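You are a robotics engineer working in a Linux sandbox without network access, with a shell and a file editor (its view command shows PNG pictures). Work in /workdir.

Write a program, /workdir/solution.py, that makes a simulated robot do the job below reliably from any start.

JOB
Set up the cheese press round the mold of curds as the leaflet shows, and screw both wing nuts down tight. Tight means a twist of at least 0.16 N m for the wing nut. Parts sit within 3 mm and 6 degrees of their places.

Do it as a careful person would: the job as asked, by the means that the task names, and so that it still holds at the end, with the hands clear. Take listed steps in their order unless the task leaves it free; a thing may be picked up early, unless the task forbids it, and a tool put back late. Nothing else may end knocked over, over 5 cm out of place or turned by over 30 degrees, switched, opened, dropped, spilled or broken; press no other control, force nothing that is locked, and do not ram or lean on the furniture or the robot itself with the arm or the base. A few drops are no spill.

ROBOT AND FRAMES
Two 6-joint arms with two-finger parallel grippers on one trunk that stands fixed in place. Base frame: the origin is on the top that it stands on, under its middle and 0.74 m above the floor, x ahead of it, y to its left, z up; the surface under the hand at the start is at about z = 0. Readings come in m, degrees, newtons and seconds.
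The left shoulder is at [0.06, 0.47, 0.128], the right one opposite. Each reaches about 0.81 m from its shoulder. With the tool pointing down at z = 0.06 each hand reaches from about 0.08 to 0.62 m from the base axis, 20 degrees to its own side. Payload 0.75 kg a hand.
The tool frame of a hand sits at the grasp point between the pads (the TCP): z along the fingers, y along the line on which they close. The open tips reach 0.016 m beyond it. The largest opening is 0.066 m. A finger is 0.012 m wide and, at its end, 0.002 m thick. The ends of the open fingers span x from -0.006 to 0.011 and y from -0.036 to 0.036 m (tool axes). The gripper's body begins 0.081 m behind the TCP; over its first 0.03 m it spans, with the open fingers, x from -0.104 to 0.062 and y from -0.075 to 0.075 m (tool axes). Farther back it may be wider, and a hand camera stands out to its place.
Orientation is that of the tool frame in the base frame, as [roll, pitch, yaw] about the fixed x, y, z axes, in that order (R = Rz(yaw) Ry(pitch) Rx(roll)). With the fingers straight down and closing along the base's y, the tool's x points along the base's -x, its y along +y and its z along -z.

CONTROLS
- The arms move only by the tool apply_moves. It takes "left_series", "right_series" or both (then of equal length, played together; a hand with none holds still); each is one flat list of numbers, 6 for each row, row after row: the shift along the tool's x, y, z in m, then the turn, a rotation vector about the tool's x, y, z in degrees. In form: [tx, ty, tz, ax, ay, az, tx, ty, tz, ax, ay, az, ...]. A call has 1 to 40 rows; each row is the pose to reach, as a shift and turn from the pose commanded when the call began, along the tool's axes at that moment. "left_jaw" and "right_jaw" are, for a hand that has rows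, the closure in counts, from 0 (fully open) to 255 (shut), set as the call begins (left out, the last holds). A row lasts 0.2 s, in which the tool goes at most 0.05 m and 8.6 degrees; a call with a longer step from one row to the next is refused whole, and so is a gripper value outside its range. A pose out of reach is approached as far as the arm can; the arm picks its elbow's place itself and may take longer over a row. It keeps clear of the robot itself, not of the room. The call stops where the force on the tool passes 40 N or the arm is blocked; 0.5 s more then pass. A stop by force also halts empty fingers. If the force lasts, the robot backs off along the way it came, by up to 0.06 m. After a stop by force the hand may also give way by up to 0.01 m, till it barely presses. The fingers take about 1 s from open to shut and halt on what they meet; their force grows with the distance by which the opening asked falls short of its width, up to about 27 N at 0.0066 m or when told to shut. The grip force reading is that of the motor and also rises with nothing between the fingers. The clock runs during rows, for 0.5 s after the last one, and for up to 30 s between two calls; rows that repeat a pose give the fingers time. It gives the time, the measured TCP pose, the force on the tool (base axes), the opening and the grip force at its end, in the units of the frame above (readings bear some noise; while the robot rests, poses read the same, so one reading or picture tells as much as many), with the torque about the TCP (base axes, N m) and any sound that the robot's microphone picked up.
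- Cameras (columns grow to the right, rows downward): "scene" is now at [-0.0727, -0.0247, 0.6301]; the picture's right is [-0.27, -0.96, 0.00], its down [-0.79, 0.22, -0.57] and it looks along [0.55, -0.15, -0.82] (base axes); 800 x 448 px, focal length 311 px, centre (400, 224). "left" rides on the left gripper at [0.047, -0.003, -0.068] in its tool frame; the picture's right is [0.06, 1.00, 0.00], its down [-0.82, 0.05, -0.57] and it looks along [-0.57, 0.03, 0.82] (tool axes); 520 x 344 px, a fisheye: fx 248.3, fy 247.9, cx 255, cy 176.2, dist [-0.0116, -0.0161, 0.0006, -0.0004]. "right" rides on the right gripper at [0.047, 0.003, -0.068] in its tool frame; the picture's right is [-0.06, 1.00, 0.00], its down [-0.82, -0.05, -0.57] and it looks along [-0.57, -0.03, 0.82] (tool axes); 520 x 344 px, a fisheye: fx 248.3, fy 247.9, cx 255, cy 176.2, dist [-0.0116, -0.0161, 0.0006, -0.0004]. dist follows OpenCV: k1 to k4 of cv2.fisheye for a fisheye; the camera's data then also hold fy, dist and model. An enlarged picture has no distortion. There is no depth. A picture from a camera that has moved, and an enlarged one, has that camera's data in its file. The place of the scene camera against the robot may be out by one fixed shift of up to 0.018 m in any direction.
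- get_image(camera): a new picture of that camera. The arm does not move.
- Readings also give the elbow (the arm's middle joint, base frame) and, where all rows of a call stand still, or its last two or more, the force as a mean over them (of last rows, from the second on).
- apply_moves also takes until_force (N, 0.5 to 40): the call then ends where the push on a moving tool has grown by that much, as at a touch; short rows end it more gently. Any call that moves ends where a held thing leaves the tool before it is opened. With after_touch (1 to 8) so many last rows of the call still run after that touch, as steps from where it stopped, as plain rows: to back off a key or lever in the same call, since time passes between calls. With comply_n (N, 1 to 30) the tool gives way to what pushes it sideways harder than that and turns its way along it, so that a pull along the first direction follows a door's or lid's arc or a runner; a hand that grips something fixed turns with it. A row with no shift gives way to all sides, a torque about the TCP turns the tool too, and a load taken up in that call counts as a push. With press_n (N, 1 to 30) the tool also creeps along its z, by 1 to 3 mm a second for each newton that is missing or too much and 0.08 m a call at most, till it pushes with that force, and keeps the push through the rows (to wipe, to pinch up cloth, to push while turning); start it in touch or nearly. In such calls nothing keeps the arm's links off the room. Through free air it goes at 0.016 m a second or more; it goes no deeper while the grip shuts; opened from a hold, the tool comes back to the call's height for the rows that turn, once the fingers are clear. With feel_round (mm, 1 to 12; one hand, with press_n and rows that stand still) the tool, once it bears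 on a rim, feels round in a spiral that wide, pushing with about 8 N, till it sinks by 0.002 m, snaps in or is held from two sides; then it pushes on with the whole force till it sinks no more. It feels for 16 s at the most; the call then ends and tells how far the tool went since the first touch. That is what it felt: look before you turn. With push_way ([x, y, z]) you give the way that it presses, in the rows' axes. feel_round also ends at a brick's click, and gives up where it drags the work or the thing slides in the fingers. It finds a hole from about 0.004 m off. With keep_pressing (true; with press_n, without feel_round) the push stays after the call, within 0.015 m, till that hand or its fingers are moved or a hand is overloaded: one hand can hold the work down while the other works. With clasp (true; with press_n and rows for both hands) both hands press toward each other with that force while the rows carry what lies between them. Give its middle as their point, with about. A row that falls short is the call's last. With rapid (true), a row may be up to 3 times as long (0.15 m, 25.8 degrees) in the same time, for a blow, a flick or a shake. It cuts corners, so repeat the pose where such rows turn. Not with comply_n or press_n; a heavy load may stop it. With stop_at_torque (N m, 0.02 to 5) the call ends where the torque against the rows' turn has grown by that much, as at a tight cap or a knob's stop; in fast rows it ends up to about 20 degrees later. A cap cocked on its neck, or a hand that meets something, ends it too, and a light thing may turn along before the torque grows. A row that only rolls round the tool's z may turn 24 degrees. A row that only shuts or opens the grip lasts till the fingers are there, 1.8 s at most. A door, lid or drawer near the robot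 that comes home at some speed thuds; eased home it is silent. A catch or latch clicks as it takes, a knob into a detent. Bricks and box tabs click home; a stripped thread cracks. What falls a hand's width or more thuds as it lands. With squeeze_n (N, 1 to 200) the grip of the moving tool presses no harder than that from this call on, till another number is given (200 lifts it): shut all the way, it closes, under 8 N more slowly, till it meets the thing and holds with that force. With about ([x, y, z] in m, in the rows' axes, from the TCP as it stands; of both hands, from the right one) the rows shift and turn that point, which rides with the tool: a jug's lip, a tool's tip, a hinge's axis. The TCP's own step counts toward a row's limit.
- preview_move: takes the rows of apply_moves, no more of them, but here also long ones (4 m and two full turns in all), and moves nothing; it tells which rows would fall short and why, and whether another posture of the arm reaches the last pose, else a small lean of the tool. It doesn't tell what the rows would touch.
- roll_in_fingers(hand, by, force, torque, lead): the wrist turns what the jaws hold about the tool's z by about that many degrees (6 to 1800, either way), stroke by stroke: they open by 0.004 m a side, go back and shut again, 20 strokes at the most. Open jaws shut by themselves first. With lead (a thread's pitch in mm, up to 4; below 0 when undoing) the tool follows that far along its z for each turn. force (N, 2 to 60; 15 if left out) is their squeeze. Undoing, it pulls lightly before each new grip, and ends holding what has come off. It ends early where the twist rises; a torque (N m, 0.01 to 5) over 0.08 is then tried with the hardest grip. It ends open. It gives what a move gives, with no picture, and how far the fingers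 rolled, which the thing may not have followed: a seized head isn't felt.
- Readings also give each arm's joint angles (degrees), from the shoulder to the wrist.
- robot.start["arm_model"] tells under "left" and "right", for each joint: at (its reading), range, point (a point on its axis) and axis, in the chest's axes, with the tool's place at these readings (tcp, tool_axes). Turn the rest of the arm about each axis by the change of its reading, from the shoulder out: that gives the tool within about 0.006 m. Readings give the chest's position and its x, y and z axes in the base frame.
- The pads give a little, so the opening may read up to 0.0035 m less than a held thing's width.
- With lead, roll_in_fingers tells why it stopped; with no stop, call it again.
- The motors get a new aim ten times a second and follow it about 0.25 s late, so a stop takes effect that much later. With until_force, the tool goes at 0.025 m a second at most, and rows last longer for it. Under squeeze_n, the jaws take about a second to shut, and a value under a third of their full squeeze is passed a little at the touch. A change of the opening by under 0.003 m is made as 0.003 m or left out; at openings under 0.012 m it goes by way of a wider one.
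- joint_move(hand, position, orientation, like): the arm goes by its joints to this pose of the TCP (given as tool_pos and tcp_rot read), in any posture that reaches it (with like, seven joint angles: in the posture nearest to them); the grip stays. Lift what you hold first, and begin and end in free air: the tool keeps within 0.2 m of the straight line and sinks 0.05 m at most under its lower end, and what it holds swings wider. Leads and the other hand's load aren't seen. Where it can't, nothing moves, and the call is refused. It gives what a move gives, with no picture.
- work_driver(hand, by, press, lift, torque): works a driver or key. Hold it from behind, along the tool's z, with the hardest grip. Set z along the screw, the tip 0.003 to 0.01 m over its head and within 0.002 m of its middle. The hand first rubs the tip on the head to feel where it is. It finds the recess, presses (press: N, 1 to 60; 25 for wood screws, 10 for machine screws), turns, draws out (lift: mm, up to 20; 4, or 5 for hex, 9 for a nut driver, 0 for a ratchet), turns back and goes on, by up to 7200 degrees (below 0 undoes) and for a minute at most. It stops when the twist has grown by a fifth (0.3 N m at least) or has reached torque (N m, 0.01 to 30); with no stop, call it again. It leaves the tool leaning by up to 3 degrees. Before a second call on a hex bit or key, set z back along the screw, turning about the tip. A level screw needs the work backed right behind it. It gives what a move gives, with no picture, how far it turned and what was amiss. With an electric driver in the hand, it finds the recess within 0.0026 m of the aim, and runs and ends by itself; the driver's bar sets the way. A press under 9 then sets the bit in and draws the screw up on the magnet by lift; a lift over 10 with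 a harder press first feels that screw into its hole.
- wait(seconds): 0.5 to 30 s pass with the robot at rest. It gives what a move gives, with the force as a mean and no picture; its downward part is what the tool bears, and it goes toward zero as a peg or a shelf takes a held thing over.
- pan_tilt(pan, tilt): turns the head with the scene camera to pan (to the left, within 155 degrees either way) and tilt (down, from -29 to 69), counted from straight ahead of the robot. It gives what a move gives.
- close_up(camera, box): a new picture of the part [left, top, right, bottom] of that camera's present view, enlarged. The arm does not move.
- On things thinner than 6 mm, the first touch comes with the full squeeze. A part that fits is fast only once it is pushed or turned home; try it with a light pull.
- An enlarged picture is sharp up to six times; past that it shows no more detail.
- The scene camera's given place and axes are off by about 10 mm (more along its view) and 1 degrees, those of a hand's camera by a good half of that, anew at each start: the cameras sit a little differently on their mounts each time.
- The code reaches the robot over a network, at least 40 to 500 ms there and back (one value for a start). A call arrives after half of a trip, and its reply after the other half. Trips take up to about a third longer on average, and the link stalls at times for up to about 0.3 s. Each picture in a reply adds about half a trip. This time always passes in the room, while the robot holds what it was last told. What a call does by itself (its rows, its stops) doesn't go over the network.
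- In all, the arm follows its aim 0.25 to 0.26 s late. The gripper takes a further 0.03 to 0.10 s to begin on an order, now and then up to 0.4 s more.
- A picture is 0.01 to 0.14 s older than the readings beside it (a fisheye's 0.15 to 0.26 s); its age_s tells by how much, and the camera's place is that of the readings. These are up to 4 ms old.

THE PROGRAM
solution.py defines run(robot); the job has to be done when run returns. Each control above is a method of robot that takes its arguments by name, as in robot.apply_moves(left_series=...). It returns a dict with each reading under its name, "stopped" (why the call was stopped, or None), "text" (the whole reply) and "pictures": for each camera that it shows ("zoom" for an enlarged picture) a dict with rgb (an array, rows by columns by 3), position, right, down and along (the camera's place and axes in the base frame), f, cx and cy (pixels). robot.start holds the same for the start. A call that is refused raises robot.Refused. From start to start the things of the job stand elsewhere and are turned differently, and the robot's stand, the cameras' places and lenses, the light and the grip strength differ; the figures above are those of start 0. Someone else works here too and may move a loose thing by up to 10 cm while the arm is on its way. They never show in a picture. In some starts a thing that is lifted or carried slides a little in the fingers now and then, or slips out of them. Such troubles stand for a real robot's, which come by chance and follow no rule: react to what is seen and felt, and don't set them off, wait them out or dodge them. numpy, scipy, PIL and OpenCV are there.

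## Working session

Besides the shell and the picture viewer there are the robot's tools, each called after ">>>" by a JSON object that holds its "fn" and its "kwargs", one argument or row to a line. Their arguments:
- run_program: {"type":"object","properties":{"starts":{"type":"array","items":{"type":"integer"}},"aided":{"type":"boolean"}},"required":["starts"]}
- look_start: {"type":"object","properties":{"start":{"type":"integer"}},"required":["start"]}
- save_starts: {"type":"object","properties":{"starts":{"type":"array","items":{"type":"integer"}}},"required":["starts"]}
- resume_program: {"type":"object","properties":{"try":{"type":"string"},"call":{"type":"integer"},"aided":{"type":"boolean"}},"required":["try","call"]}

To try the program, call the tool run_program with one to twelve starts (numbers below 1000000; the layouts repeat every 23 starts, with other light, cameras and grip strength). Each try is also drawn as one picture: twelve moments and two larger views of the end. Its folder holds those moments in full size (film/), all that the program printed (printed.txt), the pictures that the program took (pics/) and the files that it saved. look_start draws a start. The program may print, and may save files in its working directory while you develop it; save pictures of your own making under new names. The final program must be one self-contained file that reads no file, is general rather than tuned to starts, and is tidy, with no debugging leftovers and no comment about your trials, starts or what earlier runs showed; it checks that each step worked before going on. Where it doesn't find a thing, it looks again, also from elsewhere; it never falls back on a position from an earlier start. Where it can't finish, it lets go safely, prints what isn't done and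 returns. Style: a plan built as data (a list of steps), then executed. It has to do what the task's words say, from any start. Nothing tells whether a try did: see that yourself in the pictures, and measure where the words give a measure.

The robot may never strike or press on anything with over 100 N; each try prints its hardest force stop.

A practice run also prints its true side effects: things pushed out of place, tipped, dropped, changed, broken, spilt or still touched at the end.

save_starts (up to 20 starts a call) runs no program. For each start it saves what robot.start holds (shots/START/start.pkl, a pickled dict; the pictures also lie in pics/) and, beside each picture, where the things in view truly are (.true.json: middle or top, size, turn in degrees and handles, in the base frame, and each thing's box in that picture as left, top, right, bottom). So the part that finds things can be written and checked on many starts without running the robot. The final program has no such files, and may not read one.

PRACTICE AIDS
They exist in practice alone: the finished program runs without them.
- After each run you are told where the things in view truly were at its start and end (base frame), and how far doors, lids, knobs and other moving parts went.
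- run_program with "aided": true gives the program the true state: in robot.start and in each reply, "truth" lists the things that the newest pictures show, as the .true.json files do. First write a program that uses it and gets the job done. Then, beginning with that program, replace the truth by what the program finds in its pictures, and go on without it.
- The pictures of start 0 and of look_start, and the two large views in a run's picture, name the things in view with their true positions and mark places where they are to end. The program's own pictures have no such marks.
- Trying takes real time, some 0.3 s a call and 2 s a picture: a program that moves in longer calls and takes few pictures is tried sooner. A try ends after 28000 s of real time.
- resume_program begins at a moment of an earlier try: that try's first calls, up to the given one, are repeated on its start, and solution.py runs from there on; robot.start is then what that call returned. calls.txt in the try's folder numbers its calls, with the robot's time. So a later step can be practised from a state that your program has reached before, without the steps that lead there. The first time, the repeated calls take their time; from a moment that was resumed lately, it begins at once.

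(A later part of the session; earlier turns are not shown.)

```bash
cd /workdir; cat src/c_things.py src/c_zkinds.py src/d_arm.py
```

```text
# ---------------------------------------------------------------- the press, the room and the gripper

SLAB = np.array([0.16, 0.25, 0.033])
ROD_SIDE, ROD_TOP = 0.1, 0.191
PRESS = Body([block(SLAB[0], SLAB[1], 0.003, SLAB[2], 0.003)]
             + [Tube(0, radius, bottom, top, (0, y)) for y in (-ROD_SIDE, ROD_SIDE)
                for radius, bottom, top in ((0.0039, SLAB[2], ROD_TOP - 2 * MM), (0.003, ROD_TOP - 2 * MM, ROD_TOP))])
LEAFLET = Body([Hull(corners((0.24, 0.42), (-0.3, 0.3), [0]) + corners((0.39, 0.42), (-0.3, 0.3), [0.27]))])
BOARD_TOP = 0.01
BOARD = Body([block(0.33, 0.28, 0, BOARD_TOP, 0.002)])
PEGS = Body([Tube(0, 0.004, BOARD_TOP, 0.018, (-0.115, y)) for y in (0.03, 0.09)])
TABLE = Body([block(3, 3, -0.1, 0)])
STAND = Body([Tube(0, 0.045, 0, 0.7)] + [Tube(0, 0.1, 0, 0.06, (0.06, y)) for y in (-0.47, 0.47)])

OPENING, TIP = 0.066, 0.016
FINGER = np.array(corners((-0.006, 0.007), (0, 0.002), [TIP]) + corners((-0.012, 0.036), (0.002, 0.03), [-0.062]))
PALM = np.array([[x, y, -0.1, 0.022] for x in (-0.012, 0.016) for y in np.linspace(-0.056, 0.056, 5)]
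                + [[0.05, 0, -0.078, 0.02], [-0.088, 0, -0.113, 0.029], [-0.055, 0, -0.125, 0.03],
                   [0, 0, -0.145, 0.045], [0, 0, -0.2, 0.05]])
HAND = Body([Hull(corners((-0.11, 0.07), (-0.075, 0.075), (-0.2, -0.06)))])


def floors(bodies):
    """The table, and the boards among some bodies."""
    return [TABLE, *(body for body in bodies if body.solids is BOARD.solids)]


def fingers(gap):
    """The two fingers in the tool's frame."""
    return Body([Hull((FINGER + [0, gap / 2, 0]) * [1, side, 1]) for side in (-1, 1)])


# ---------------------------------------------------------------- the parts, each with its origin under its middle

def millimetres(*sizes):
    return np.array(sizes) * MM


WING = millimetres((7.5, 2.4), (20, 8.4), (21, 10.5), (20.7, 19.5), (19.2, 22.2), (16, 22.8), (13.4, 21.2), (7.8, 12.2))
PAN = Body([Tube(*millimetres(*ring)) for ring in ((66.8, 69.8, 0, 21.7), (0, 68, 0, 3.5), (50.8, 53, 3, 6.3), (53, 54.5, 3, 10))])
MOLD = Body([Tube(*millimetres(47.5, 50, 1, 85)), Tube(*millimetres(0, 47.5, 0, 50))])
FOLLOWER = Body([Tube(*millimetres(0, 46, 1.5, 10)), Tube(*millimetres(0, 12.5, 10, 31.5))])
PUSHER = Body([Tube(*millimetres(13.5, 20.85, 0.6, 23)), Tube(*millimetres(0, 20.85, 23, 49.2))])
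BAR = Body([block(*millimetres(239.6, 35.55, 0.3, 19.7))],
           [Tube(*millimetres(0, 5, 20, 20), (x, 0)) for x in (-ROD_SIDE, ROD_SIDE)])
COLLAR = Body([Tube(*millimetres(4.6, 10.95, 0.8, 13.2))])
NUT = Body([Tube(*millimetres(4.8, 8.9, 0.6, 12.4))]
           + [Hull([(side * x, y, z) for x, z in WING for y in millimetres(-1.8, 1.8)]) for side in (-1, 1)])


def turns(tilts, yaw_step, spins=(0,), yaw_range=360):
    """Turns of a part: spun about its axis, tilted, then turned about the upright; in degrees."""
    return [turn('z', yaw * DEG) @ turn('x', tilted * DEG) @ turn('z', spin * DEG)
            for tilted in tilts for yaw in range(0, yaw_range, yaw_step) for spin in spins]


def pinches(place, width, depths, leans, slacks=(14,)):
    """Grips about a pose on a part, closing along its y and leaning about it; in mm and degrees.

    The depth is how far the finger tips reach beyond that pose, the slack how much wider they open.
    """
    return [Grip(place @ turn('y', np.pi + lean * DEG) @ shift(z=depth * MM - TIP), width * MM,
                 (width + slack) * MM, (depths[0] - depth) / 10 + (slacks[0] - slack) / 10)
            for depth in depths for lean in leans for slack in slacks]


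def wall_pinches(radius, top, width, depth):
    return [grip for side in (-1, 1)
            for grip in pinches(shift(*millimetres(0, side * radius, top - depth + 7)), width, [7], range(-20, 21, 5))]


def scoops(roll):
    """Grips on the wings of a nut that lies rolled onto one of them: the finger tips go right down to the table."""
    grips = []
    for side, lean in itertools.product((-90, 90), np.arange(-15, 16, 7.5)):
        depth = (7.5 - 6.5 * abs(np.sin(lean * DEG))) / np.cos(lean * DEG)
        grips += pinches(WING_TIPS @ turn('z', roll * DEG), 41, [depth], [side + lean], (14, 8))
    return [grip._replace(cost=grip.cost + 0.3, sink=2 * MM) for grip in grips]


# A kind of part has: its shape and number, its tint, the turns in which it usually or seldom lies, the
# turns that leave it alike, how far it may shift in the fingers, grips to mount it and to turn it over,
# and the tilts from which it settles upright when it is let go.
Kind = collections.namedtuple('Kind', 'shape count tint usual odd symmetries play grips turning settling',
                              defaults=([], [0]))
Grip = collections.namedtuple('Grip', 'T width opening cost sink', defaults=(0.0,))
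UPRIGHT, ROUND, TWO_WAYS = [np.eye(4)], turns([0], 10), turns([0], 180)
SOME_LEAN, ANY_LEAN = np.arange(-30, 31, 7.5), np.arange(-180, 180, 7.5)
ALONG_X = turn('z', np.pi / 2)
WING_TIPS = shift(z=15 * MM) @ ALONG_X
HUB_FACES = [grip for side in (-1, 1) for way in (0, 180) for grip in pinches(
    shift(z=6.5 * MM) @ turn('x', side * np.pi / 2), 13, [6, 3, 0, -2, -4], way + np.arange(-20, 21, 10), (10, 6))]
PLAY = (3, 0.7, 3, 3, 8, 3)
KINDS = {
    'pan': Kind(PAN, 1, 'plain', UPRIGHT, turns([7], 45), ROUND, (1.5, 0.4, 2, 0.4, 0.6, 3),
                wall_pinches(68.3, 22, 3, 15)),
    'mold': Kind(MOLD, 1, 'plain', UPRIGHT, turns([8], 45), ROUND, PLAY, wall_pinches(48.75, 85, 3, 24)),
    'follower': Kind(FOLLOWER, 1, 'yellow', UPRIGHT, turns([10], 45), ROUND, PLAY,
                     pinches(shift(z=23 * MM), 25, [8], SOME_LEAN)),
    'pusher': Kind(PUSHER, 1, 'wood', UPRIGHT + turns([90], 10), [turn('x', np.pi), *turns([20], 45)], ROUND, PLAY,
                   pinches(shift(z=32 * MM), 42, [12], SOME_LEAN, (16, 10)),
                   pinches(shift(z=28 * MM) @ ALONG_X, 42, [10, 6], ANY_LEAN, (16, 10)), [0, 10]),
    'bar': Kind(BAR, 1, 'brown', turns([0], 4, yaw_range=180), [], TWO_WAYS, PLAY,
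                pinches(shift(z=10 * MM), 36, [6, 4], range(-25, 26, 5), (16, 10))),
    'collar': Kind(COLLAR, 2, 'black', UPRIGHT + turns([45], 30) + turns([90], 30, yaw_range=180), turns([25, 65], 30),
                   ROUND + [shift(z=14 * MM) @ T for T in turns([180], 10)], PLAY,
                   pinches(shift(z=7 * MM), 22, [5, 3, 1], SOME_LEAN, (14, 8)),
                   pinches(shift(z=7 * MM) @ ALONG_X, 22, [5, 3, 1], ANY_LEAN, (14, 8)), [0, 15, 30]),
    'nut': Kind(NUT, 2, 'yellow', turns([0], 20, yaw_range=180) + turns([90, 135], 20),
                turns([25, 65, 115, 160], 20) + turns([90], 20, (-20, 20)), TWO_WAYS, (3, 1, 3, 9, 9, 9),
                pinches(shift(z=10 * MM), 18, [6, 4], [0], (14, 8)),
                pinches(WING_TIPS, 42, [7, 5, 3, 1], ANY_LEAN, (14, 8)) + scoops(-20) + scoops(20) + HUB_FACES,
                [0, 15, 30]),
}


def name_of(body):
    return next(name for name, kind in KINDS.items() if kind.shape.solids is body.solids)


def kind_of(body):
    return KINDS[name_of(body)]


def upright(body):
    """The body in that of its like poses which has its top most nearly up."""
    return body.at(max((body.T @ T for T in kind_of(body).symmetries), key=lambda T: round(T[2, 2], 6)))


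def squared(body, level):
    """The body stood exactly upright on a level."""
    return body.at(shift(*body.T[:2, 3], level) @ turn('z', heading(body.T)))


# ---------------------------------------------------------------- arms

JOINTS = [0, 1, 3, 4, 5, 6]
TOOL_AXES = pose([[0, 0, 1], [0, 1, 0], [-1, 0, 0]])
ELBOW_CRANK = np.arctan2(0.06, 0.3)
DEAD_BAND = np.array([0.1, 0.3, 0.4, 0.22, 0.18, 0.1]) * DEG
DEAD_BAND_BY_REACH = np.array([0, 1.1, 0, 0, 0, 0]) * DEG


class Linkage:
    """The kinematics of an arm with a given shoulder, link lengths and errors of its joint readings."""

    def __init__(self, shoulder, links, offsets=np.zeros(6)):
        self.shoulder, self.links, self.offsets = shoulder, links, offsets

    def frames(self, q):
        """The frames at the elbow, at the wrist and at the tool."""
        a = np.moveaxis(q + self.offsets, -1, 0)
        upper, fore, hand = self.links
        elbow = (self.shoulder @ turn('z', a[0]) @ turn('y', a[1] + ELBOW_CRANK) @ shift(z=upper)
                 @ turn('y', a[2] - ELBOW_CRANK - np.pi / 2))
        wrist = elbow @ shift(fore) @ turn('x', a[3]) @ turn('y', a[4])
        return elbow, wrist, wrist @ turn('x', a[5]) @ shift(hand) @ TOOL_AXES

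    def forward(self, q):
        return self.frames(q)[2]

    def solve(self, T):
        """The joint readings for tool poses, not a number where they are out of reach."""
        upper, fore, hand = self.links
        T = inverse(self.shoulder) @ T
        x, y, z = np.moveaxis(T[..., :3, 3] - hand * T[..., :3, 2], -1, 0)
        waist, level = np.arctan2(y, x), np.hypot(x, y)
        cosine = (level ** 2 + z ** 2 - upper ** 2 - fore ** 2) / (2 * upper * fore)
        bend = np.arccos(np.where(np.abs(cosine) <= 1, cosine, np.nan))
        lean = np.arctan2(level, z) - np.arctan2(fore * np.sin(bend), upper + fore * np.cos(bend))
        rest = turn('y', np.pi / 2 - lean - bend) @ turn('z', -waist) @ T @ TOOL_AXES.T
        angles = [waist, lean - ELBOW_CRANK, bend + ELBOW_CRANK, np.arctan2(rest[..., 1, 0], -rest[..., 2, 0]),
                  np.arccos(np.clip(rest[..., 0, 0], -1, 1)), np.arctan2(rest[..., 0, 1], rest[..., 0, 2])]
        return wrapped(np.stack(angles, -1) - self.offsets)


class Friction:
    """A Kalman filter for each joint: how far its command leads its reading, and how wide its dead band is."""

    def __init__(self):
        self.scale = np.ones(6)
        self.forget()

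    def forget(self):
        self.lead = np.zeros(6)
        self.doubt = np.tile(np.diag([DEG, 0.35]) ** 2, (6, 1, 1))

    def learn(self, band, moved):
        size, moving = np.linalg.norm(moved), np.abs(moved) > 0.15 * DEG
        self.doubt += np.diag([0.04 * DEG + 0.03 * size, 0.01 + 0.1 * size]) ** 2
        slopes = np.stack([np.ones(6), band * np.sign(np.where(moving, moved, self.lead))], -1)
        slopes *= (moving | (np.abs(self.lead) > band * self.scale))[:, None]
        shared = np.einsum('nij,nj->ni', self.doubt, slopes)
        gain = shared / ((shared * slopes).sum(1, keepdims=True) + (0.2 * DEG) ** 2)
        miss = self.lead - slopes[:, 1] * self.scale
        self.lead -= gain[:, 0] * miss
        self.scale = np.clip(self.scale + gain[:, 1] * miss, 0.3, 2.5)
        self.doubt -= gain[:, :, None] * shared[:, None]


class Arm(Linkage):
    """One arm as calibrated. Its linkage `given` is the one by which the robot reads and commands it."""

    def __init__(self, robot, side):
        self.robot, self.side, self.readings = robot, side, robot.start
        self.outward = 1 if side == 'left' else -1
        model = robot.start['arm_model'][side]
        shoulder, elbow, wrist = np.array(model['point'])[[1, 3, 5]]
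        super().__init__(pose(position=shoulder + np.round(robot.start['chest position'], 3)),
                         np.linalg.norm([elbow - shoulder, wrist - elbow, model['tcp'] - wrist], axis=1))
        self.given = Linkage(self.shoulder, self.links)
        self.limits = np.array(model['range'])[JOINTS] * DEG
        self.limits[2], self.limits[4, 0] = (24 * DEG, 156 * DEG), 12 * DEG
        self.lens = robot.start['pictures'][side]
        self.mount = self.given_mount = inverse(self.T) @ camera_pose(self.lens)
        self.friction = Friction()
        self.white = self.load = self.move = None

    def leeway(self, q):
        """How far joint angles are from the limits, a stretched elbow and a straight wrist."""
        return np.nan_to_num(np.minimum(q - self.limits[:, 0], self.limits[:, 1] - q).min(-1), nan=-1.0)

    @property
    def q(self):
        turned = Rotation.from_euler('xyz', self.readings[self.side + '_tcp_rot'], degrees=True)
        return self.given.solve(pose(turned.as_matrix(), self.readings[self.side + '_tool_pos']))

    @property
    def T(self):
        return self.forward(self.q)

    @property
    def gap(self):
        return self.readings[self.side + '_finger_gap']

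    @property
    def grips(self):
        """Whether the fingers are shut on something."""
        return self.gap > 0.7 * MM and self.readings[self.side + '_gripper_force'] > 8

    @property
    def force(self):
        return np.array(self.readings[self.side + '_ft_force'])

    @property
    def twist(self):
        """The torque against a roll about the tool's z."""
        return -self.T[:3, 2] @ self.readings[self.side + '_ft_torque']

    def look(self, points):
        """An enlarged picture from the hand's camera of the part of its view that holds the points."""
        local = carry(inverse(self.T @ self.mount), points)
        angles = np.arctan2(np.linalg.norm(local[:, :2], axis=1, keepdims=True), local[:, 2:])
        pixels = self.lens['f'] * angles * unit(local[:, :2]) + [self.lens['cx'], self.lens['cy']]
        inset = np.array([60, 0])
        box = framed(pixels, inset, np.array(self.lens['rgb'].shape[1::-1]) - inset, 50)
        picture = self.robot.close_up(camera=self.side, box=box)['pictures']['zoom']
        return View(picture, self.T @ self.mount, self.white, [fingers(self.gap).at(self.T)] + self.carried())

    def carried(self):
        return [self.load.at(self.T @ self.load.T)] if self.load else []

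    def dead_band(self, q):
        wrist = self.frames(q)[1][..., :2, 3]
        reach = np.linalg.norm(wrist - self.shoulder[:2, 3], axis=-1, keepdims=True)
        return DEAD_BAND + DEAD_BAND_BY_REACH * np.maximum(reach - 0.18, 0)

    def command(self, rows, **options):
        """One call with rows in the robot's terms. Returns why it was stopped, if it was."""
        self.readings = self.robot.apply_moves(**{self.side + '_series': np.ravel(rows).tolist()}, **options)
        if self.readings['stopped']:
            self.friction.forget()
        elif 'out of reach' in self.readings['text']:
            self.friction.forget()
            raise Setback(f'the {self.side} arm cannot reach there')
        return self.readings['stopped']

    def roll(self, angle, step=22 * DEG, **options):
        """Turns the last joint and leaves the commands of the others as they are."""
        rows = 1 + int(abs(angle) / step)
        shares = np.minimum(np.arange(1, rows + 3) / rows, 1)
        aim = self.q + self.friction.lead + angle * np.eye(6)[5]
        stopped = self.command(np.outer(shares, angle / DEG * np.eye(6)[5]), **options)
        if not stopped:
            self.friction.lead = aim - self.q
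        return stopped

    def set_gap(self, gap):
        self.roll(0.0, **{self.side + '_jaw': int(round(255 * (1 - np.clip(gap / OPENING, 0, 1))))})
        self.friction.doubt[:, 0, 0] += (0.3 * DEG) ** 2

    def send(self, path, free=True, **options):
        """One call that takes the joints along a path, leading each by its friction.

        Nothing is learnt from it unless the hand is free. Returns why it was stopped, if it was.
        """
        before, friction = self.q, self.friction
        bands, aims, last = self.dead_band(path) * friction.scale, [], before
        lead = np.clip(friction.lead, -bands[0], bands[0])
        for q, band in zip(path, bands):
            moving = np.abs(q - last) > 0.06 * DEG
            lead, last = np.where(moving, np.sign(q - last) * band, lead), np.where(moving, q, last)
            aims.append(q + lead)
        steps = inverse(self.given.forward(before + friction.lead)) @ self.given.forward(np.array(aims))
        stopped = self.command(difference(steps, np.eye(4)) / ([1] * 3 + [DEG] * 3), **options)
        if not stopped:
            friction.lead = aims[-1] - self.q
            if free:
                friction.learn(self.dead_band(self.q), self.q - before)
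        return stopped
```

```bash
cd /workdir; cat src/e_motion.py src/f_fit.py src/f_search.py
```

```text
# ---------------------------------------------------------------- ways through the room

ROW_SHIFT, ROW_TURN = 0.035, 7 * DEG
JOINT_COST = np.array([1.0, 1.0, 1.0, 0.3, 0.4, 0.15])


def hand_balls(gap, load=None):
    """Balls (x, y, z, radius) that fill the gripper and its load, in the tool's frame."""
    fine = fingers(gap).skin(3 * MM)
    points = [fingers(gap).skin(12 * MM), fine[fine[:, 2] > 6 * MM]] + ([load.skin(12 * MM)] if load else [])
    return np.concatenate([PALM, np.pad(np.concatenate(points), ((0, 0), (0, 1)))])


def clearance(arm, q, balls, obstacles):
    """How far the arm stays from the obstacles, for each row of joint angles."""
    elbow, wrist, tool = arm.frames(q)
    forearm = carry(elbow, np.linspace(0.06, 0.26, 6)[:, None] * [1, 0, 0])
    centres = np.concatenate([carry(tool, balls[:, :3]), forearm], -2)
    radii = np.concatenate([balls[:, 3], np.full(6, 0.04)])
    return np.min([(body.distance(centres, 0.08) - radii).min(-1) for body in obstacles], 0)


def joint_line(arm, a, b, step=ROW_SHIFT, turn_step=ROW_TURN):
    """Rows from joint angles a to b, none of which moves the tool by more than a step."""
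    tools = arm.forward(np.linspace(a, b, 21))
    moves = difference(inverse(tools[:-1]) @ tools[1:], np.eye(4))
    rows = 20 * max(np.linalg.norm(moves[:, :3], axis=1).max() / step,
                    np.linalg.norm(moves[:, 3:], axis=1).max() / turn_step)
    return np.linspace(a, b, int(rows) + 2)[1:]


def detours(arm, ends):
    """Joint angles beside the line between two ends, drawn back and up, with the tool's lean kept."""
    lifts = shift(*np.transpose(corners((0, -0.08, -0.15), [0], (0.02, 0.06, 0.11, 0.17))))
    steps = np.array([[waist * arm.outward, shoulder, elbow, 0, -shoulder - elbow, 0] for waist, shoulder, elbow
                      in corners((0, 18), (0, -7, -15, -28, -45), (-15, 0, 15, 35))]) * DEG
    vias = (np.linspace(*ends, 3)[:, None] + steps).reshape(-1, 6)
    vias[:, 4] = np.minimum(vias[:, 4], arm.limits[4, 1] - 4 * DEG)
    vias = np.concatenate([vias, arm.solve(lifts[:, None] @ arm.forward(ends)).reshape(-1, 6)])
    return vias[arm.leeway(vias) > 3 * DEG]


def route(arm, goal, balls, obstacles, margin, allowed=None):
    """The corners of the shortest way to joint angles that keeps a margin round the obstacles."""
    ends = np.array([arm.q, goal])
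    vias = detours(arm, ends)
    if allowed:
        vias = vias[allowed(arm.forward(vias))]
    stops = np.concatenate([ends, vias[clearance(arm, vias, balls, obstacles) > margin + 5 * MM]])
    needed = np.minimum(clearance(arm, stops, balls, obstacles) - 2 * MM, margin)
    costs = np.linalg.norm((stops[:, None] - stops) * JOINT_COST, axis=-1) + 0.1
    clear = set()

    def blocked(i, j):
        q = joint_line(arm, stops[i], stops[j], 12 * MM, 6 * DEG)
        if allowed and not allowed(arm.forward(q)).all():
            return True
        gone = np.arange(1, len(q) + 1)
        wanted = np.minimum(margin, np.minimum(needed[i] + 2 * MM * gone, needed[j] + 2 * MM * (len(q) - gone)))
        return any(np.any(clearance(arm, q[k::4], balls, obstacles) < wanted[k::4]) for k in (2, 0, 1, 3) if k < len(q))

    for _ in range(400):
        before = dijkstra(costs, indices=0, return_predecessors=True)[1]
        if before[1] < 0:
            break
        way = [1]
        while way[0]:
            way.insert(0, before[way[0]])
        for i, j in zip(way, way[1:]):
            if (i, j) not in clear and blocked(i, j):
                costs[i, j] = np.inf
                costs[[i, j]] *= 1.05
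                break
            clear.add((i, j))
        else:
            return stops[way[1:]]
    raise Setback(f'the {arm.side} arm finds no free way')


def follow(arm, goal, step=ROW_SHIFT, **options):
    """Moves straight by the joints and comes to rest. Returns why it was stopped, if it was."""
    rows = np.concatenate([joint_line(arm, arm.q, goal, step), [goal]])
    for part in np.array_split(rows, 1 + len(rows) // 40):
        stopped = arm.send(part, **options)
        if stopped:
            return stopped
    return None


def slide(arm, T, step=10 * MM, **options):
    """Takes the tool along a straight line to a pose near by."""
    start = arm.T
    whole = difference(T, start)
    rows = 1 + int(max(np.linalg.norm(whole[:3]) / step, np.linalg.norm(whole[3:]) / (4 * DEG)))
    path = arm.solve(np.array([nudged(start, whole * share) for share in np.linspace(0, 1, rows + 1)[1:]]))
    if not np.isfinite(path).all() or np.abs(np.diff([arm.q, *path], axis=0)).max() > 45 * DEG:
        raise Setback(f'the {arm.side} arm cannot reach there')
    stopped = arm.send(path[[*range(rows), -1]], **options)
    if stopped:
        raise Setback(f'the {arm.side} arm was stopped: {stopped}')


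def align(arm, T, points, tolerance):
    """Corrects the tool's pose till some points that ride with it are where that pose would have them."""
    def miss():
        return np.linalg.norm((carry(T, points) - carry(arm.T, points)) * [1, 1, 0.5], axis=-1).max()

    for attempt in range(6):
        if miss() < tolerance:
            return
        slide(arm, T)
        if attempt and miss() > 6 * MM:
            raise Setback(f'the {arm.side} hand is held back')


def viewpoints(arm, aim, distance, obstacles, margin, chance, size=1500):
    """Joint angles, drawn by chance, from which the hand's camera looks down on a point."""
    draw = chance.uniform
    tools = (turn('z', draw(-np.pi, np.pi, size)) @ turn('y', np.pi + draw(0, 50 * DEG, size))
             @ turn('z', draw(-np.pi, np.pi, size)))
    sights = distance * draw(0.8, 1.2, (size, 1)) * unit(draw([-0.25, -0.6, 1], [0.25, -0.25, 1], (size, 3)))
    tools[:, :3, 3] = aim - np.einsum('nij,nj->ni', tools[:, :3, :3], carry(arm.mount, sights))
    q = arm.solve(tools)
    q = q[(arm.leeway(q) > 8 * DEG) & (unit((tools @ arm.mount)[:, :3, 3] - aim)[:, 2] > 0.7)]
    return q[clearance(arm, q, hand_balls(OPENING), obstacles) > margin]


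# ---------------------------------------------------------------- fitting shapes to pictures

def settle(T, spread, gather, reaches):
    """Moves a pose till its points lie on what is seen of them; returns it with its information matrix.

    The pose is known beforehand to within spread, along and about its own axes. gather(T, reach)
    lists what is seen within reach as (view, points, pixels, normals, weights).
    """
    basis = np.kron(np.eye(2), T[:3, :3])
    origin, prior = T, basis @ np.diag(1 / np.square(spread)) @ basis.T
    for reach in reaches:
        sightings = [(view, carry(inverse(T), points), *rest) for view, points, *rest in gather(T, reach)]
        for softness in (0.8, 0.5, 0.3, 0.3):
            information, pull = prior.copy(), prior @ difference(T, origin)
            for view, points, pixels, normals, weights in sightings:
                points = carry(T, points)
                seen = view.project(points)
                misses = ((seen - pixels) * normals).sum(-1)
                slopes = np.stack([((view.project(points + 1e-5 * way) - seen) * normals).sum(-1) / 1e-5
                                   for way in np.eye(3)], -1)
                slopes = np.concatenate([slopes, np.cross(points - T[:3, 3], slopes)], -1)
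                scale = view.scale(T[:3, 3])
                weights = weights / (1 + (misses / max(softness * reach * scale, 0.8)) ** 2) ** 2
                weights = weights / (1 + (scale * max(0.3 * MM, 0.3 * reach)) ** 2)
                information += slopes.T @ (slopes * weights[:, None])
                pull += slopes.T @ (misses * weights)
            T = nudged(T, -np.linalg.solve(information, pull))
    return T, information


def edge_sightings(body, view, reach, others=()):
    """The edges that a picture shows within reach of a body's outline."""
    scale = view.scale(body.centre)
    others = [other for other in (*others, *view.screens) if other.solids is not body.solids]
    points, tangents = body.outline(view.eye, max(4 / scale, np.linalg.norm(body.half) / 25), others)
    shown = view.shows(points, 4)
    if not shown.any():
        return []
    pixels, normals, contrast = view.edges(points[shown], tangents[shown], max(reach * scale, 1.5))
    return [(view, points[shown], pixels, normals, np.clip(contrast / 0.06 - 0.2, 0, 1))]


def fitted(body, views, spread, reaches, others=(), pivot=None):
    """The body, moved till its outline lies on the edges in the pictures.

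    The spread (mm and degrees) holds for the pivot, a pose that moves with the body. Reaches are in mm.
    """
    pivot = shift(*body.centre) if pivot is None else pivot
    fixed = inverse(pivot) @ body.T

    def gather(T, reach):
        return [sighting for view in views for sighting in edge_sightings(body.at(T @ fixed), view, reach, others)]
    return body.at(settle(pivot, spread * UNITS, gather, millimetres(*reaches))[0] @ fixed)


def edge_support(body, views, others=()):
    """The share of a body's outline that some pictures bear out."""
    total = 0.0
    for view in views:
        for _, points, pixels, _, weights in edge_sightings(body, view, 1.2 * MM, others):
            misses = np.linalg.norm(view.project(points) - pixels, axis=1)
            total += np.mean(weights * np.exp(-(misses / (1 + 0.5 * MM * view.scale(body.centre))) ** 2))
    return total / len(views)


def best_fit(body, views, spread, others, pivot):
    """The fit that some pictures bear out best, tried from several sides of a guess, as (support, body)."""
    def fit(step):
        start = body.at(pivot @ nudged(np.eye(4), 1.4 * step * UNITS) @ inverse(pivot) @ body.T)
        found = fitted(start, views, spread, (3, 2, 1, 1), others, pivot)
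        return edge_support(found, views, others) - 0.05 * step.any(), found

    steps = [np.zeros(6), *np.diag(spread), *-np.diag(spread)]
    return max((fit(step) for step in steps), key=lambda pair: pair[0])


# ---------------------------------------------------------------- searching pictures for shapes

def above(value, width):
    return 0.5 + 0.5 * np.tanh(value / width)


def tinted(rgb, white, tint):
    """How well each pixel has a tint, as a number from 0 to 1."""
    r, g, b = np.moveaxis(np.log((rgb + 8) / (white + 8)), -1, 0)
    red, yellow = r - g, g - b
    return {
        'blue': lambda: above(-0.1 - red, 0.04),
        'yellow': lambda: above(yellow - 0.65, 0.15),
        'brown': lambda: above(red - 0.6 * yellow - 0.13, 0.05) * above(0.8 - yellow, 0.1),
        'wood': lambda: above(yellow - 1.25 * red - 0.1, 0.06) * above(0.7 - yellow, 0.1) * above(red - 0.02, 0.04),
        'black': lambda: above(-1.0 - g, 0.25) * above(0.3 - yellow, 0.1),
        'plain': lambda: above(0.13 - red, 0.04) * above(red + 0.12, 0.04),
    }[tint]().astype(np.float32)


def edge_field(rgb):
    """Two pictures that hold the strength and twice the direction of the edges."""
    scaled = np.log(rgb + 25)
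    down, right = np.gradient(blurred(scaled, 0.6), axis=(0, 1))
    field = np.stack([(down ** 2 - right ** 2).sum(-1), 2 * (down * right).sum(-1)], -1)
    return blurred(field / (np.linalg.norm(field, axis=-1, keepdims=True) + 0.06 ** 2), 0.7)


def stencil(body, view, cell, half):
    """What edge_field and a tint would show of a body on the level of its centre, half cells round it."""
    def flat(points):
        return (view.on_level(view.project(points), body.centre[2]) - body.centre)[:, :2] / cell + half

    points, tangents = body.outline(view.eye, 1.5 * cell)
    along = unit(flat(points + 0.1 * MM * tangents) - flat(points))
    edges = np.zeros((2 * half + 1, 2 * half + 1, 2))
    np.add.at(edges, tuple(np.clip(np.round(flat(points)), 0, 2 * half).astype(int).T),
              np.stack([along[:, 1] ** 2 - along[:, 0] ** 2, -2 * along[:, 0] * along[:, 1]], -1))
    inside = np.zeros(edges.shape[:2], np.uint8)
    for rim in body.rims:
        cv2.fillConvexPoly(inside, cv2.convexHull(np.round(flat(carry(body.T, rim))[:, ::-1]).astype(np.int32)), 1)
    around = cv2.dilate(inside, np.ones((7, 7))) - inside
    return np.dstack([edges / len(points), 0.5 * (inside / inside.sum() - around / around.sum())]).astype(np.float32)


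def search(shape, turns, view, middle, radius, tint=None):
    """For each turn of a shape, the two places near a point where the picture shows it best, as (merit, body)."""
    size = np.linalg.norm(shape.half)
    cell = np.clip(size / 24, 0.9 * MM, 2.6 * MM)
    half = int(1.3 * size / cell) + 4
    steps = np.arange(-2 * (half + int(radius / cell)), 2 * (half + int(radius / cell)) + 1) * cell / 2
    rgb = blurred(view.from_above(shift(*middle), steps, steps), 0.8)[::2, ::2]
    features = np.dstack([edge_field(rgb), tinted(rgb, view.white, tint) if tint else 0 * rgb[..., 0]]).astype(np.float32)
    found = []
    for T in turns:
        body = shape.at(shift(*middle) @ T @ shift(*-shape.middle))
        match = cv2.matchTemplate(features, stencil(body, view, cell, half), cv2.TM_CCORR)
        for _ in range(2):
            row, column = np.unravel_index(match.argmax(), match.shape)
            offset = (np.array([row, column]) - len(match) // 2) * cell
            found.append((match[row, column], body.at(shift(*offset) @ body.T)))
            cv2.circle(match, (int(column), int(row)), int(size / cell), 0, -1)
    return found


def crossing(eyes, points):
    """The point that is nearest to the lines from the eyes through the points."""
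    rays = unit(np.array(points) - eyes)
    aside = np.eye(3) - rays[:, :, None] * rays[:, None]
    return np.linalg.solve(aside.sum(0), np.einsum('nij,nj->i', aside, eyes))


def recognised(kind, views, guess, others):
    """The part as pictures from several sides show it near a guess, and how well they bear it out."""
    def judged(body):
        body = fitted(body, views, [4, 4, 4, 12, 12, 12], (3, 2, 1.5, 1, 1), others)
        skin = body.skin(5 * MM)
        sunk = -min(other.distance(skin).min() for other in floors(others))
        afloat = min(other.distance(skin).min() for other in (TABLE, *others))
        return edge_support(body, views, others) - max(sunk - 2.5 * MM, afloat - 5 * MM, 0) / 0.01, body

    radius = np.clip(0.85 * np.linalg.norm(guess.half), 0.02, 0.033)
    finds = zip(*(search(kind.shape, kind.usual + kind.odd, view, guess.centre, radius, kind.tint)[::2]
                  for view in views))
    starts = [guess]
    for find in sorted(finds, key=lambda find: -sum(merit for merit, _ in find))[:8]:
        centres = [body.centre for _, body in find]
        body = find[0][1]
        starts.append(body.at(shift(*crossing([view.eye for view in views], centres) - body.centre) @ body.T))
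    body = max(map(judged, starts), key=lambda pair: pair[0])[1]
    return judged(best_fit(body, views, np.full(6, 3.5), others, shift(*body.centre))[1])
```

```bash
cd /workdir; cat src/g_calibrate.py src/h_bench.py
```

```text
# ---------------------------------------------------------------- calibration

GRAIN = 0.8 * MM
ARM_SPREAD = np.array([15 * MM, 15 * MM, 2 * MM, 0.25 * DEG, 0.25 * DEG, 0]
                      + [3 * DEG] * 6 + [8 * MM] * 3 + [0.7 * DEG] * 3)


def find_slab(view):
    """The pose of the press: its slab is the rectangle with less colour than the table round it."""
    xs, ys = np.arange(-0.35, 0.35, 2 * MM), np.arange(-0.45, 0.45, 2 * MM)
    best = []
    for yaw in np.arange(-30, 31, 3) * DEG:
        T = shift(0.33, 0, SLAB[2]) @ turn('z', yaw)
        rgb = view.from_above(T, xs, ys)
        pale = np.log(rgb.min(-1) + 10) - 0.7 * np.log(rgb.max(-1) + 10)
        rows, columns = np.round(SLAB[:2] / (2 * MM)).astype(int)
        inside = cv2.blur(pale, (columns, rows))
        sides = [np.roll(cv2.blur(pale, size), way * offset, axis) for way in (-1, 1)
                 for size, offset, axis in (((columns, 8), rows // 2 + 12, 0), ((8, rows), columns // 2 + 6, 1))]
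        merit = inside - 0.5 * np.max(sides, 0) - 0.5 * np.mean(sides, 0)
        merit *= (np.abs(xs[:, None]) < 0.13) & (np.abs(ys) < 0.2)
        i, j = np.unravel_index(merit.argmax(), merit.shape)
        best.append((merit[i, j], T @ shift(xs[i], ys[j], -SLAB[2])))
    return max(best, key=lambda found: found[0])[1]


def slab_top(view, press):
    """The top of the slab as a picture shows it, spread out flat."""
    xs, ys = (np.arange(-count, count + 1) * GRAIN for count in (SLAB[:2] / 2 / GRAIN).astype(int) - 4)
    return view.from_above(press @ shift(z=SLAB[2]), xs, ys)


def marble_sightings(T, marble, view, reach):
    """Where a picture shows patches of the slab's veins, which marble holds as seen from above."""
    top, border, half = T @ shift(z=SLAB[2]), int(reach / GRAIN) + 2, 18 if reach > 5 * MM else 11
    xs, ys = ((np.arange(-border, count + border) - count // 2) * GRAIN for count in marble.shape)
    seen = view.from_above(top, xs, ys).mean(-1)
    points, found = [], []
    for i, j in itertools.product(*(np.arange(half, count - half, 20) for count in marble.shape)):
        patch = marble[i - half:i + half + 1, j - half:j + half + 1]
        window = seen[i - half:i + half + 1 + 2 * border, j - half:j + half + 1 + 2 * border]
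        match = cv2.matchTemplate(window, patch, cv2.TM_CCOEFF_NORMED)
        a, b = np.unravel_index(match.argmax(), match.shape)
        if match[a, b] > 0.7 and 0 < min(a, b) and max(a, b) < 2 * border:
            points.append([xs[i + border], ys[j + border], 0])
            found.append([xs[i + a] + GRAIN * peak(*match[a - 1:a + 2, b]),
                          ys[j + b] + GRAIN * peak(*match[a, b - 1:b + 2]), 0])
    if len(points) < 6:
        raise Setback('the hand camera does not see the slab')
    points, pixels = carry(top, points), view.project(carry(top, found))
    return [(view, points, pixels, np.tile(normal, (len(points), 1)), np.full(len(points), 4.0))
            for normal in np.eye(2)]


def camera_by_press(view, press, marble):
    """The true pose of a hand's camera, and the matrix that weighs the press's misplacement as seen by it."""
    def gather(T, reach):
        edges = edge_sightings(PRESS.at(T), view, reach) if reach < 2 * MM else []
        return marble_sightings(T, marble, view, max(reach, 2 * MM)) + edges
    T, information = settle(press, [0.03] * 3 + [0.1] * 3, gather, np.array([45, 15, 4, 2, 1, 1]) * MM)
    spread = inverse(information) + np.diag([0.2 * MM] * 3 + [0.05 * DEG] * 3) ** 2
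    return press @ inverse(T) @ view.T, np.linalg.cholesky(inverse(spread)).T


def with_errors(arm, errors):
    """An arm's linkage and its camera's mount, given the errors of its shoulder, joints and mount."""
    linkage = Linkage(nudged(arm.given.shoulder, errors[:6]), arm.links, errors[6:12])
    return linkage, arm.given_mount @ nudged(np.eye(4), errors[12:])


def camera_model(arm, q, errors):
    linkage, mount = with_errors(arm, errors)
    return linkage.forward(q) @ mount


def telling_poses(arm, press, obstacles, count):
    """Joint angles from which the hand's camera sees the slab, chosen to tell the arm's errors apart."""
    q = viewpoints(arm, carry(press, SLAB[2] * UP), 0.25, obstacles, 0.05, np.random.default_rng(0))
    plain = inverse(camera_model(arm, q, 0 * ARM_SPREAD))
    slopes = np.stack([difference(inverse(press) @ camera_model(arm, q, errors) @ plain @ press, np.eye(4))
                       for errors in np.diag(ARM_SPREAD / 100)], -1) * 100
    slopes = slopes / np.array([0.3 * MM] * 3 + [0.1 * DEG] * 3)[:, None]
    gains, information, chosen = np.swapaxes(slopes, 1, 2) @ slopes, np.eye(len(ARM_SPREAD)), []
    for _ in range(count):
        chosen.append(np.linalg.slogdet(information + gains)[1].argmax())
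        information = information + gains[chosen[-1]]
        gains[chosen[-1]] = 0
    return sorted(q[chosen], key=lambda angles: angles[5] * arm.outward)


def adjust_arm(arm, press, sights):
    """Sets an arm's errors so as to explain its sights of the press. Returns what is left unexplained."""
    q, cameras, weights = (np.array(column) for column in zip(*sights))

    def misses(scaled):
        misplaced = difference(camera_model(arm, q, scaled * ARM_SPREAD) @ inverse(cameras) @ press, press)
        return np.concatenate([scaled, np.einsum('nij,nj->ni', weights, misplaced).ravel()])

    result = least_squares(misses, least_squares(misses, 0 * ARM_SPREAD).x, loss='soft_l1', f_scale=2)
    linkage, arm.mount = with_errors(arm, result.x * ARM_SPREAD)
    arm.shoulder, arm.offsets = linkage.shoulder, linkage.offsets
    return np.median(np.abs(result.fun))


# ---------------------------------------------------------------- the bench

class Bench:
    """The robot and what it knows of the table."""

    def __init__(self, robot):
        self.robot = robot
        self.arms = [Arm(robot, 'left'), Arm(robot, 'right')]
        self.chance = np.random.default_rng(0)
        self.overview = self.press = None
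        self.boards, self.mounted = [], {}
        self.loose = {name: [] for name in KINDS}
        self.mistaken, self.failed_grips = [], []

    def things(self, *ignored):
        """The press, the boards and the parts."""
        bodies = [PRESS.at(self.press), *self.boards, *self.mounted.values(), *sum(self.loose.values(), [])]
        return [body for body in bodies if body not in ignored]

    def obstacles(self, *ignored):
        room = [TABLE if self.boards else TABLE.at(shift(z=0.08)), STAND]
        return room if self.press is None else room + [LEAFLET.at(self.press), *self.things(*ignored)]

    def forget(self, body):
        self.loose = {name: [other for other in bodies if other is not body] for name, bodies in self.loose.items()}

    def level(self, point):
        """The height of the table, a board or the slab under a point."""
        probe = np.array([[*point[:2], BOARD_TOP / 2]])
        if PRESS.at(self.press).distance(probe)[0] < 0:
            return SLAB[2]
        return BOARD_TOP * any(board.distance(probe)[0] < 0 for board in self.boards)

    def travel(self, arm, goal, margin=0.015, allowed=None):
        balls = hand_balls(arm.gap, arm.load)
        for corner in route(arm, goal, balls, self.obstacles(), margin, allowed):
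            stopped = follow(arm, corner)
            if stopped:
                raise Setback(f'the {arm.side} arm was stopped: {stopped}')

    def park(self, but=None):
        """Takes the arms out of the way."""
        for arm in self.arms:
            home = shift(0.27, 0.56 * arm.outward, 0.3) @ turn('y', np.pi)
            if arm is not but and np.linalg.norm(arm.T[:3, 3] - home[:3, 3]) > 0.03:
                self.travel(arm, arm.solve(home), 0.025)

    def look(self, points, screens=()):
        """An enlarged picture from the scene camera of the part of its view that holds the points."""
        whole = self.overview
        box = framed(whole.project(points).reshape(-1, 2), np.zeros(2), whole.size, [130, 73])
        return View(self.robot.close_up(camera='scene', box=box)['pictures']['zoom'], whole.T, whole.white, screens)

    # ------------------------------------------------------------ the press

    def find_press(self):
        """Finds the press, sets the scene camera right by it and returns the pattern of its slab."""
        self.robot.pan_tilt(pan=0, tilt=55)
        picture = self.robot.get_image(camera='scene')['pictures']['scene']
        self.overview = View(picture, camera_pose(picture))
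        press = PRESS.at(find_slab(self.overview))
        view = self.look(surroundings(press, 0.02))
        press = fitted(press, [view], [30, 30, 15, 1.5, 1.5, 5], (12, 8, 5, 3, 2, 1, 1), pivot=press.T)
        if edge_support(press, [view]) < 0.25:
            raise Setback('the press is not seen')
        self.press = shift(*press.T[:2, 3]) @ turn('z', heading(press.T))
        view.T = self.overview.T = self.press @ inverse(press.T) @ view.T
        top = slab_top(view, self.press)
        self.overview.white = np.median(top, (0, 1))
        return top.mean(-1)

    def calibrate(self):
        """Finds the errors of both arms and their cameras from pictures of the press."""
        for arm in self.arms:
            high = arm.solve(shift(z=max(0.28 - arm.T[2, 3], 0.0)) @ arm.T)
            if arm.leeway(high) > 0:
                follow(arm, high)
        self.park()
        marble = self.find_press()
        for arm in self.arms:
            sights, whites = [], []
            for q in telling_poses(arm, self.press, self.obstacles(), 10):
                self.travel(arm, q, 0.03)
                view = arm.look(carry(self.press, corners((-0.1, 0.1), (-0.14, 0.14), [SLAB[2]])))
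                try:
                    view.T, weights = camera_by_press(view, self.press, marble)
                except Setback:
                    continue
                sights.append((arm.q, view.T, weights))
                whites.append(np.median(slab_top(view, self.press), (0, 1)))
                unexplained = adjust_arm(arm, self.press, sights)
            self.park()
            if len(sights) < 6 or unexplained > 3:
                raise Setback(f'the {arm.side} arm could not be calibrated')
            arm.white = np.median(whites, 0)

    def follow_press(self):
        """Finds the press anew and, if it has been shifted, takes along what is mounted on it."""
        view = self.look(surroundings(PRESS.at(self.press), 0.1))

        def refitted(T):
            moved = [body.at(T @ inverse(self.press) @ body.T) for body in self.mounted.values()]
            press = fitted(PRESS.at(T), [view], [8, 8, 0.01, 0.01, 0.01, 3], (6, 4, 2, 1, 1), moved, T)
            return edge_support(press, [view], moved), press.T

        T = max(map(refitted, (self.press, find_slab(view))), key=lambda pair: pair[0])[1]
        if np.abs(carry(T, np.diag(SLAB / 2)) - carry(self.press, np.diag(SLAB / 2))).max() > 1.5 * MM:
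            self.mounted = {name: body.at(T @ inverse(self.press) @ body.T) for name, body in self.mounted.items()}
            self.press = T

    # ------------------------------------------------------------ the loose parts

    def find_boards(self, views):
        boards, yaws = [], list(turn('z', np.arange(-44, 45, 2) * DEG))
        for side, view in zip((1, -1), views):
            found = search(BOARD, yaws, view, np.array([0.34, 0.3 * side, BOARD_TOP / 2]), 0.15, 'blue')
            board = fitted(max(found, key=lambda pair: pair[0])[1], [view], [5, 5, 0.01, 0.01, 0.01, 2], (5, 3, 2, 1))
            boards += [board] + [PEGS.at(board.T)] * (side < 0)
        self.boards = boards

    def doubt(self, body):
        """How much less likely a find is because a closer look has already failed there."""
        return 0.2 * sum(other.solids is body.solids and np.linalg.norm(other.centre - body.centre) < 0.02
                         for other in self.mistaken)

    def dropped(self, body, view):
        """A body slid along its line of sight till it rests on what is under it."""
        height = body.centre[2] - body.skin(0.01)[:, 2].min()
        for level in (SLAB[2], BOARD_TOP, 0.0):
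            centre = view.on_level(view.project(body.centre), level + height)
            if self.level(centre) == level:
                break
        return body.at(shift(*centre - body.centre) @ body.T)

    def scan(self, kind, views):
        """The places where pictures may be showing a kind of part, likeliest first."""
        taken = [STAND, LEAFLET.at(self.press), *self.things(*self.boards)]
        found, steps = [], np.arange(-0.056, 0.057, 4 * MM)
        for view, x, y in itertools.product(views, np.arange(0.11, 0.6, 0.11), np.arange(-0.605, 0.61, 0.11)):
            middle = np.array([x, y, BOARD_TOP / 2 + kind.shape.middle[2]])
            places = middle + np.array(corners(steps, steps, [0]))
            tint = tinted(view.from_above(shift(*middle), steps, steps), view.white, kind.tint)
            places = places[(blurred(tint, 1).ravel() > 0.45) & view.shows(places, 10) & view.shows(middle)]
            if len(places) and not hidden(places, view.eye, [*taken[3:], *view.screens], 2 * MM).all():
                found += [(merit, self.dropped(body, view), view)
                          for merit, body in search(kind.shape, kind.usual, view, middle, 0.06, kind.tint) if merit > 0.35]
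        for merit, body, view in sorted(found, key=lambda find: self.doubt(find[1]) - find[0]):
            if (min(other.distance(body.centre[None])[0] for other in taken) > 0.9 * body.half.min()
                    and not hidden(body.centre[None], view.eye, view.screens, 2 * MM)[0]):
                taken.append(fitted(body, [view], [3, 3, 0.5, 3, 3, 5], (3, 2, 1)))
                yield taken[-1]

    def find_loose(self, names, views):
        """Finds the parts of some kinds that are not mounted, but for those that were left on top of the press."""
        for name in names:
            self.loose[name] = [body for body in self.loose[name] if body.T[2, 3] > SLAB[2] + 0.02]
        for name in names:
            kind = KINDS[name]
            missing = kind.count - sum(body.solids is kind.shape.solids for body in self.things())
            self.loose[name] += itertools.islice(self.scan(kind, views), max(missing, 0))

    def survey(self):
        """Finds the press, the boards and the loose parts with the scene camera."""
        self.park()
        self.follow_press()
        views = [self.look(np.array(corners((0.05, 0.62), (0, 0.65 * side), (0, 0.05)))) for side in (1, -1)]
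        self.find_boards(views)
        self.find_loose(KINDS, views)

    def sweep(self, name):
        """Looks for a kind of part with the hands' cameras."""
        views = []
        for arm in self.arms:
            self.park(but=arm)
            for x, y in ((0.23, 0.3), (0.45, 0.42), (0.43, 0.13), (0.2, 0.07)):
                aim = np.array([x, y * arm.outward, BOARD_TOP])
                q = viewpoints(arm, aim, 0.3, self.obstacles(), 0.04, self.chance)
                if len(q):
                    self.travel(arm, q[unit((arm.forward(q) @ arm.mount)[:, :3, 3] - aim)[:, 2].argmax()], 0.03)
                    views.append(arm.look(aim + corners((-0.17, 0.17), (-0.17, 0.17), [0])))
        self.find_loose([name], views)

    def views_of(self, arm, body):
        """Two pictures of a body from the hand's camera, taken from different sides."""
        size, others = np.linalg.norm(body.half), self.things(body)
        q = viewpoints(arm, body.centre, 0.15 + size, self.obstacles(), 0.025, self.chance)[:150]
        if len(q) < 5:
            return []
        eyes = (arm.forward(q) @ arm.mount)[:, :3, 3]
        points = body.skin(size / 2)
        points = points[np.linspace(0, len(points) - 1, 16).astype(int)]
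        screened = hidden(np.tile(points, (len(q), 1)), np.repeat(eyes, len(points), 0), others, -MM)
        rays = unit(eyes - body.centre)
        merit = rays[:, 2] - 2 * screened.reshape(len(q), -1).mean(1)
        views = []
        for _ in range(2):
            best = (merit - 0.15 * np.linalg.norm((q - arm.q) * JOINT_COST, axis=1)).argmax()
            self.travel(arm, q[best], 0.02)
            views.append(arm.look(surroundings(body, 0.02)))
            merit += 2 * np.minimum(np.linalg.norm(rays - rays[best], axis=1), 0.75)
        return views

    def inspect(self, guess):
        """A part as measured with the camera of the nearer hand, or None if it is not there."""
        arm = min(self.arms, key=lambda arm: np.linalg.norm((arm.shoulder[:3, 3] + arm.T[:3, 3] / 4
                                                             - 1.25 * guess.centre)[:2]))
        self.park(but=arm)
        views = self.views_of(arm, guess)
        support, body = recognised(kind_of(guess), views, guess, self.things(guess)) if views else (0, None)
        return upright(body) if support > 0.55 else None

    def locate(self, name):
        """Measures the first loose part of a kind. If it is not there, looks again, also from elsewhere."""
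        survey, sweep = self.survey, lambda: self.sweep(name)
        for look_again in (survey, sweep, survey, sweep, None):
            if self.loose[name]:
                guess = self.loose[name][0]
                body = self.inspect(guess)
                if body:
                    self.loose[name][0] = body
                    return body
                self.forget(guess)
                self.mistaken.append(guess)
            if look_again:
                look_again()
        raise Setback(f'the {name} is not found')
```

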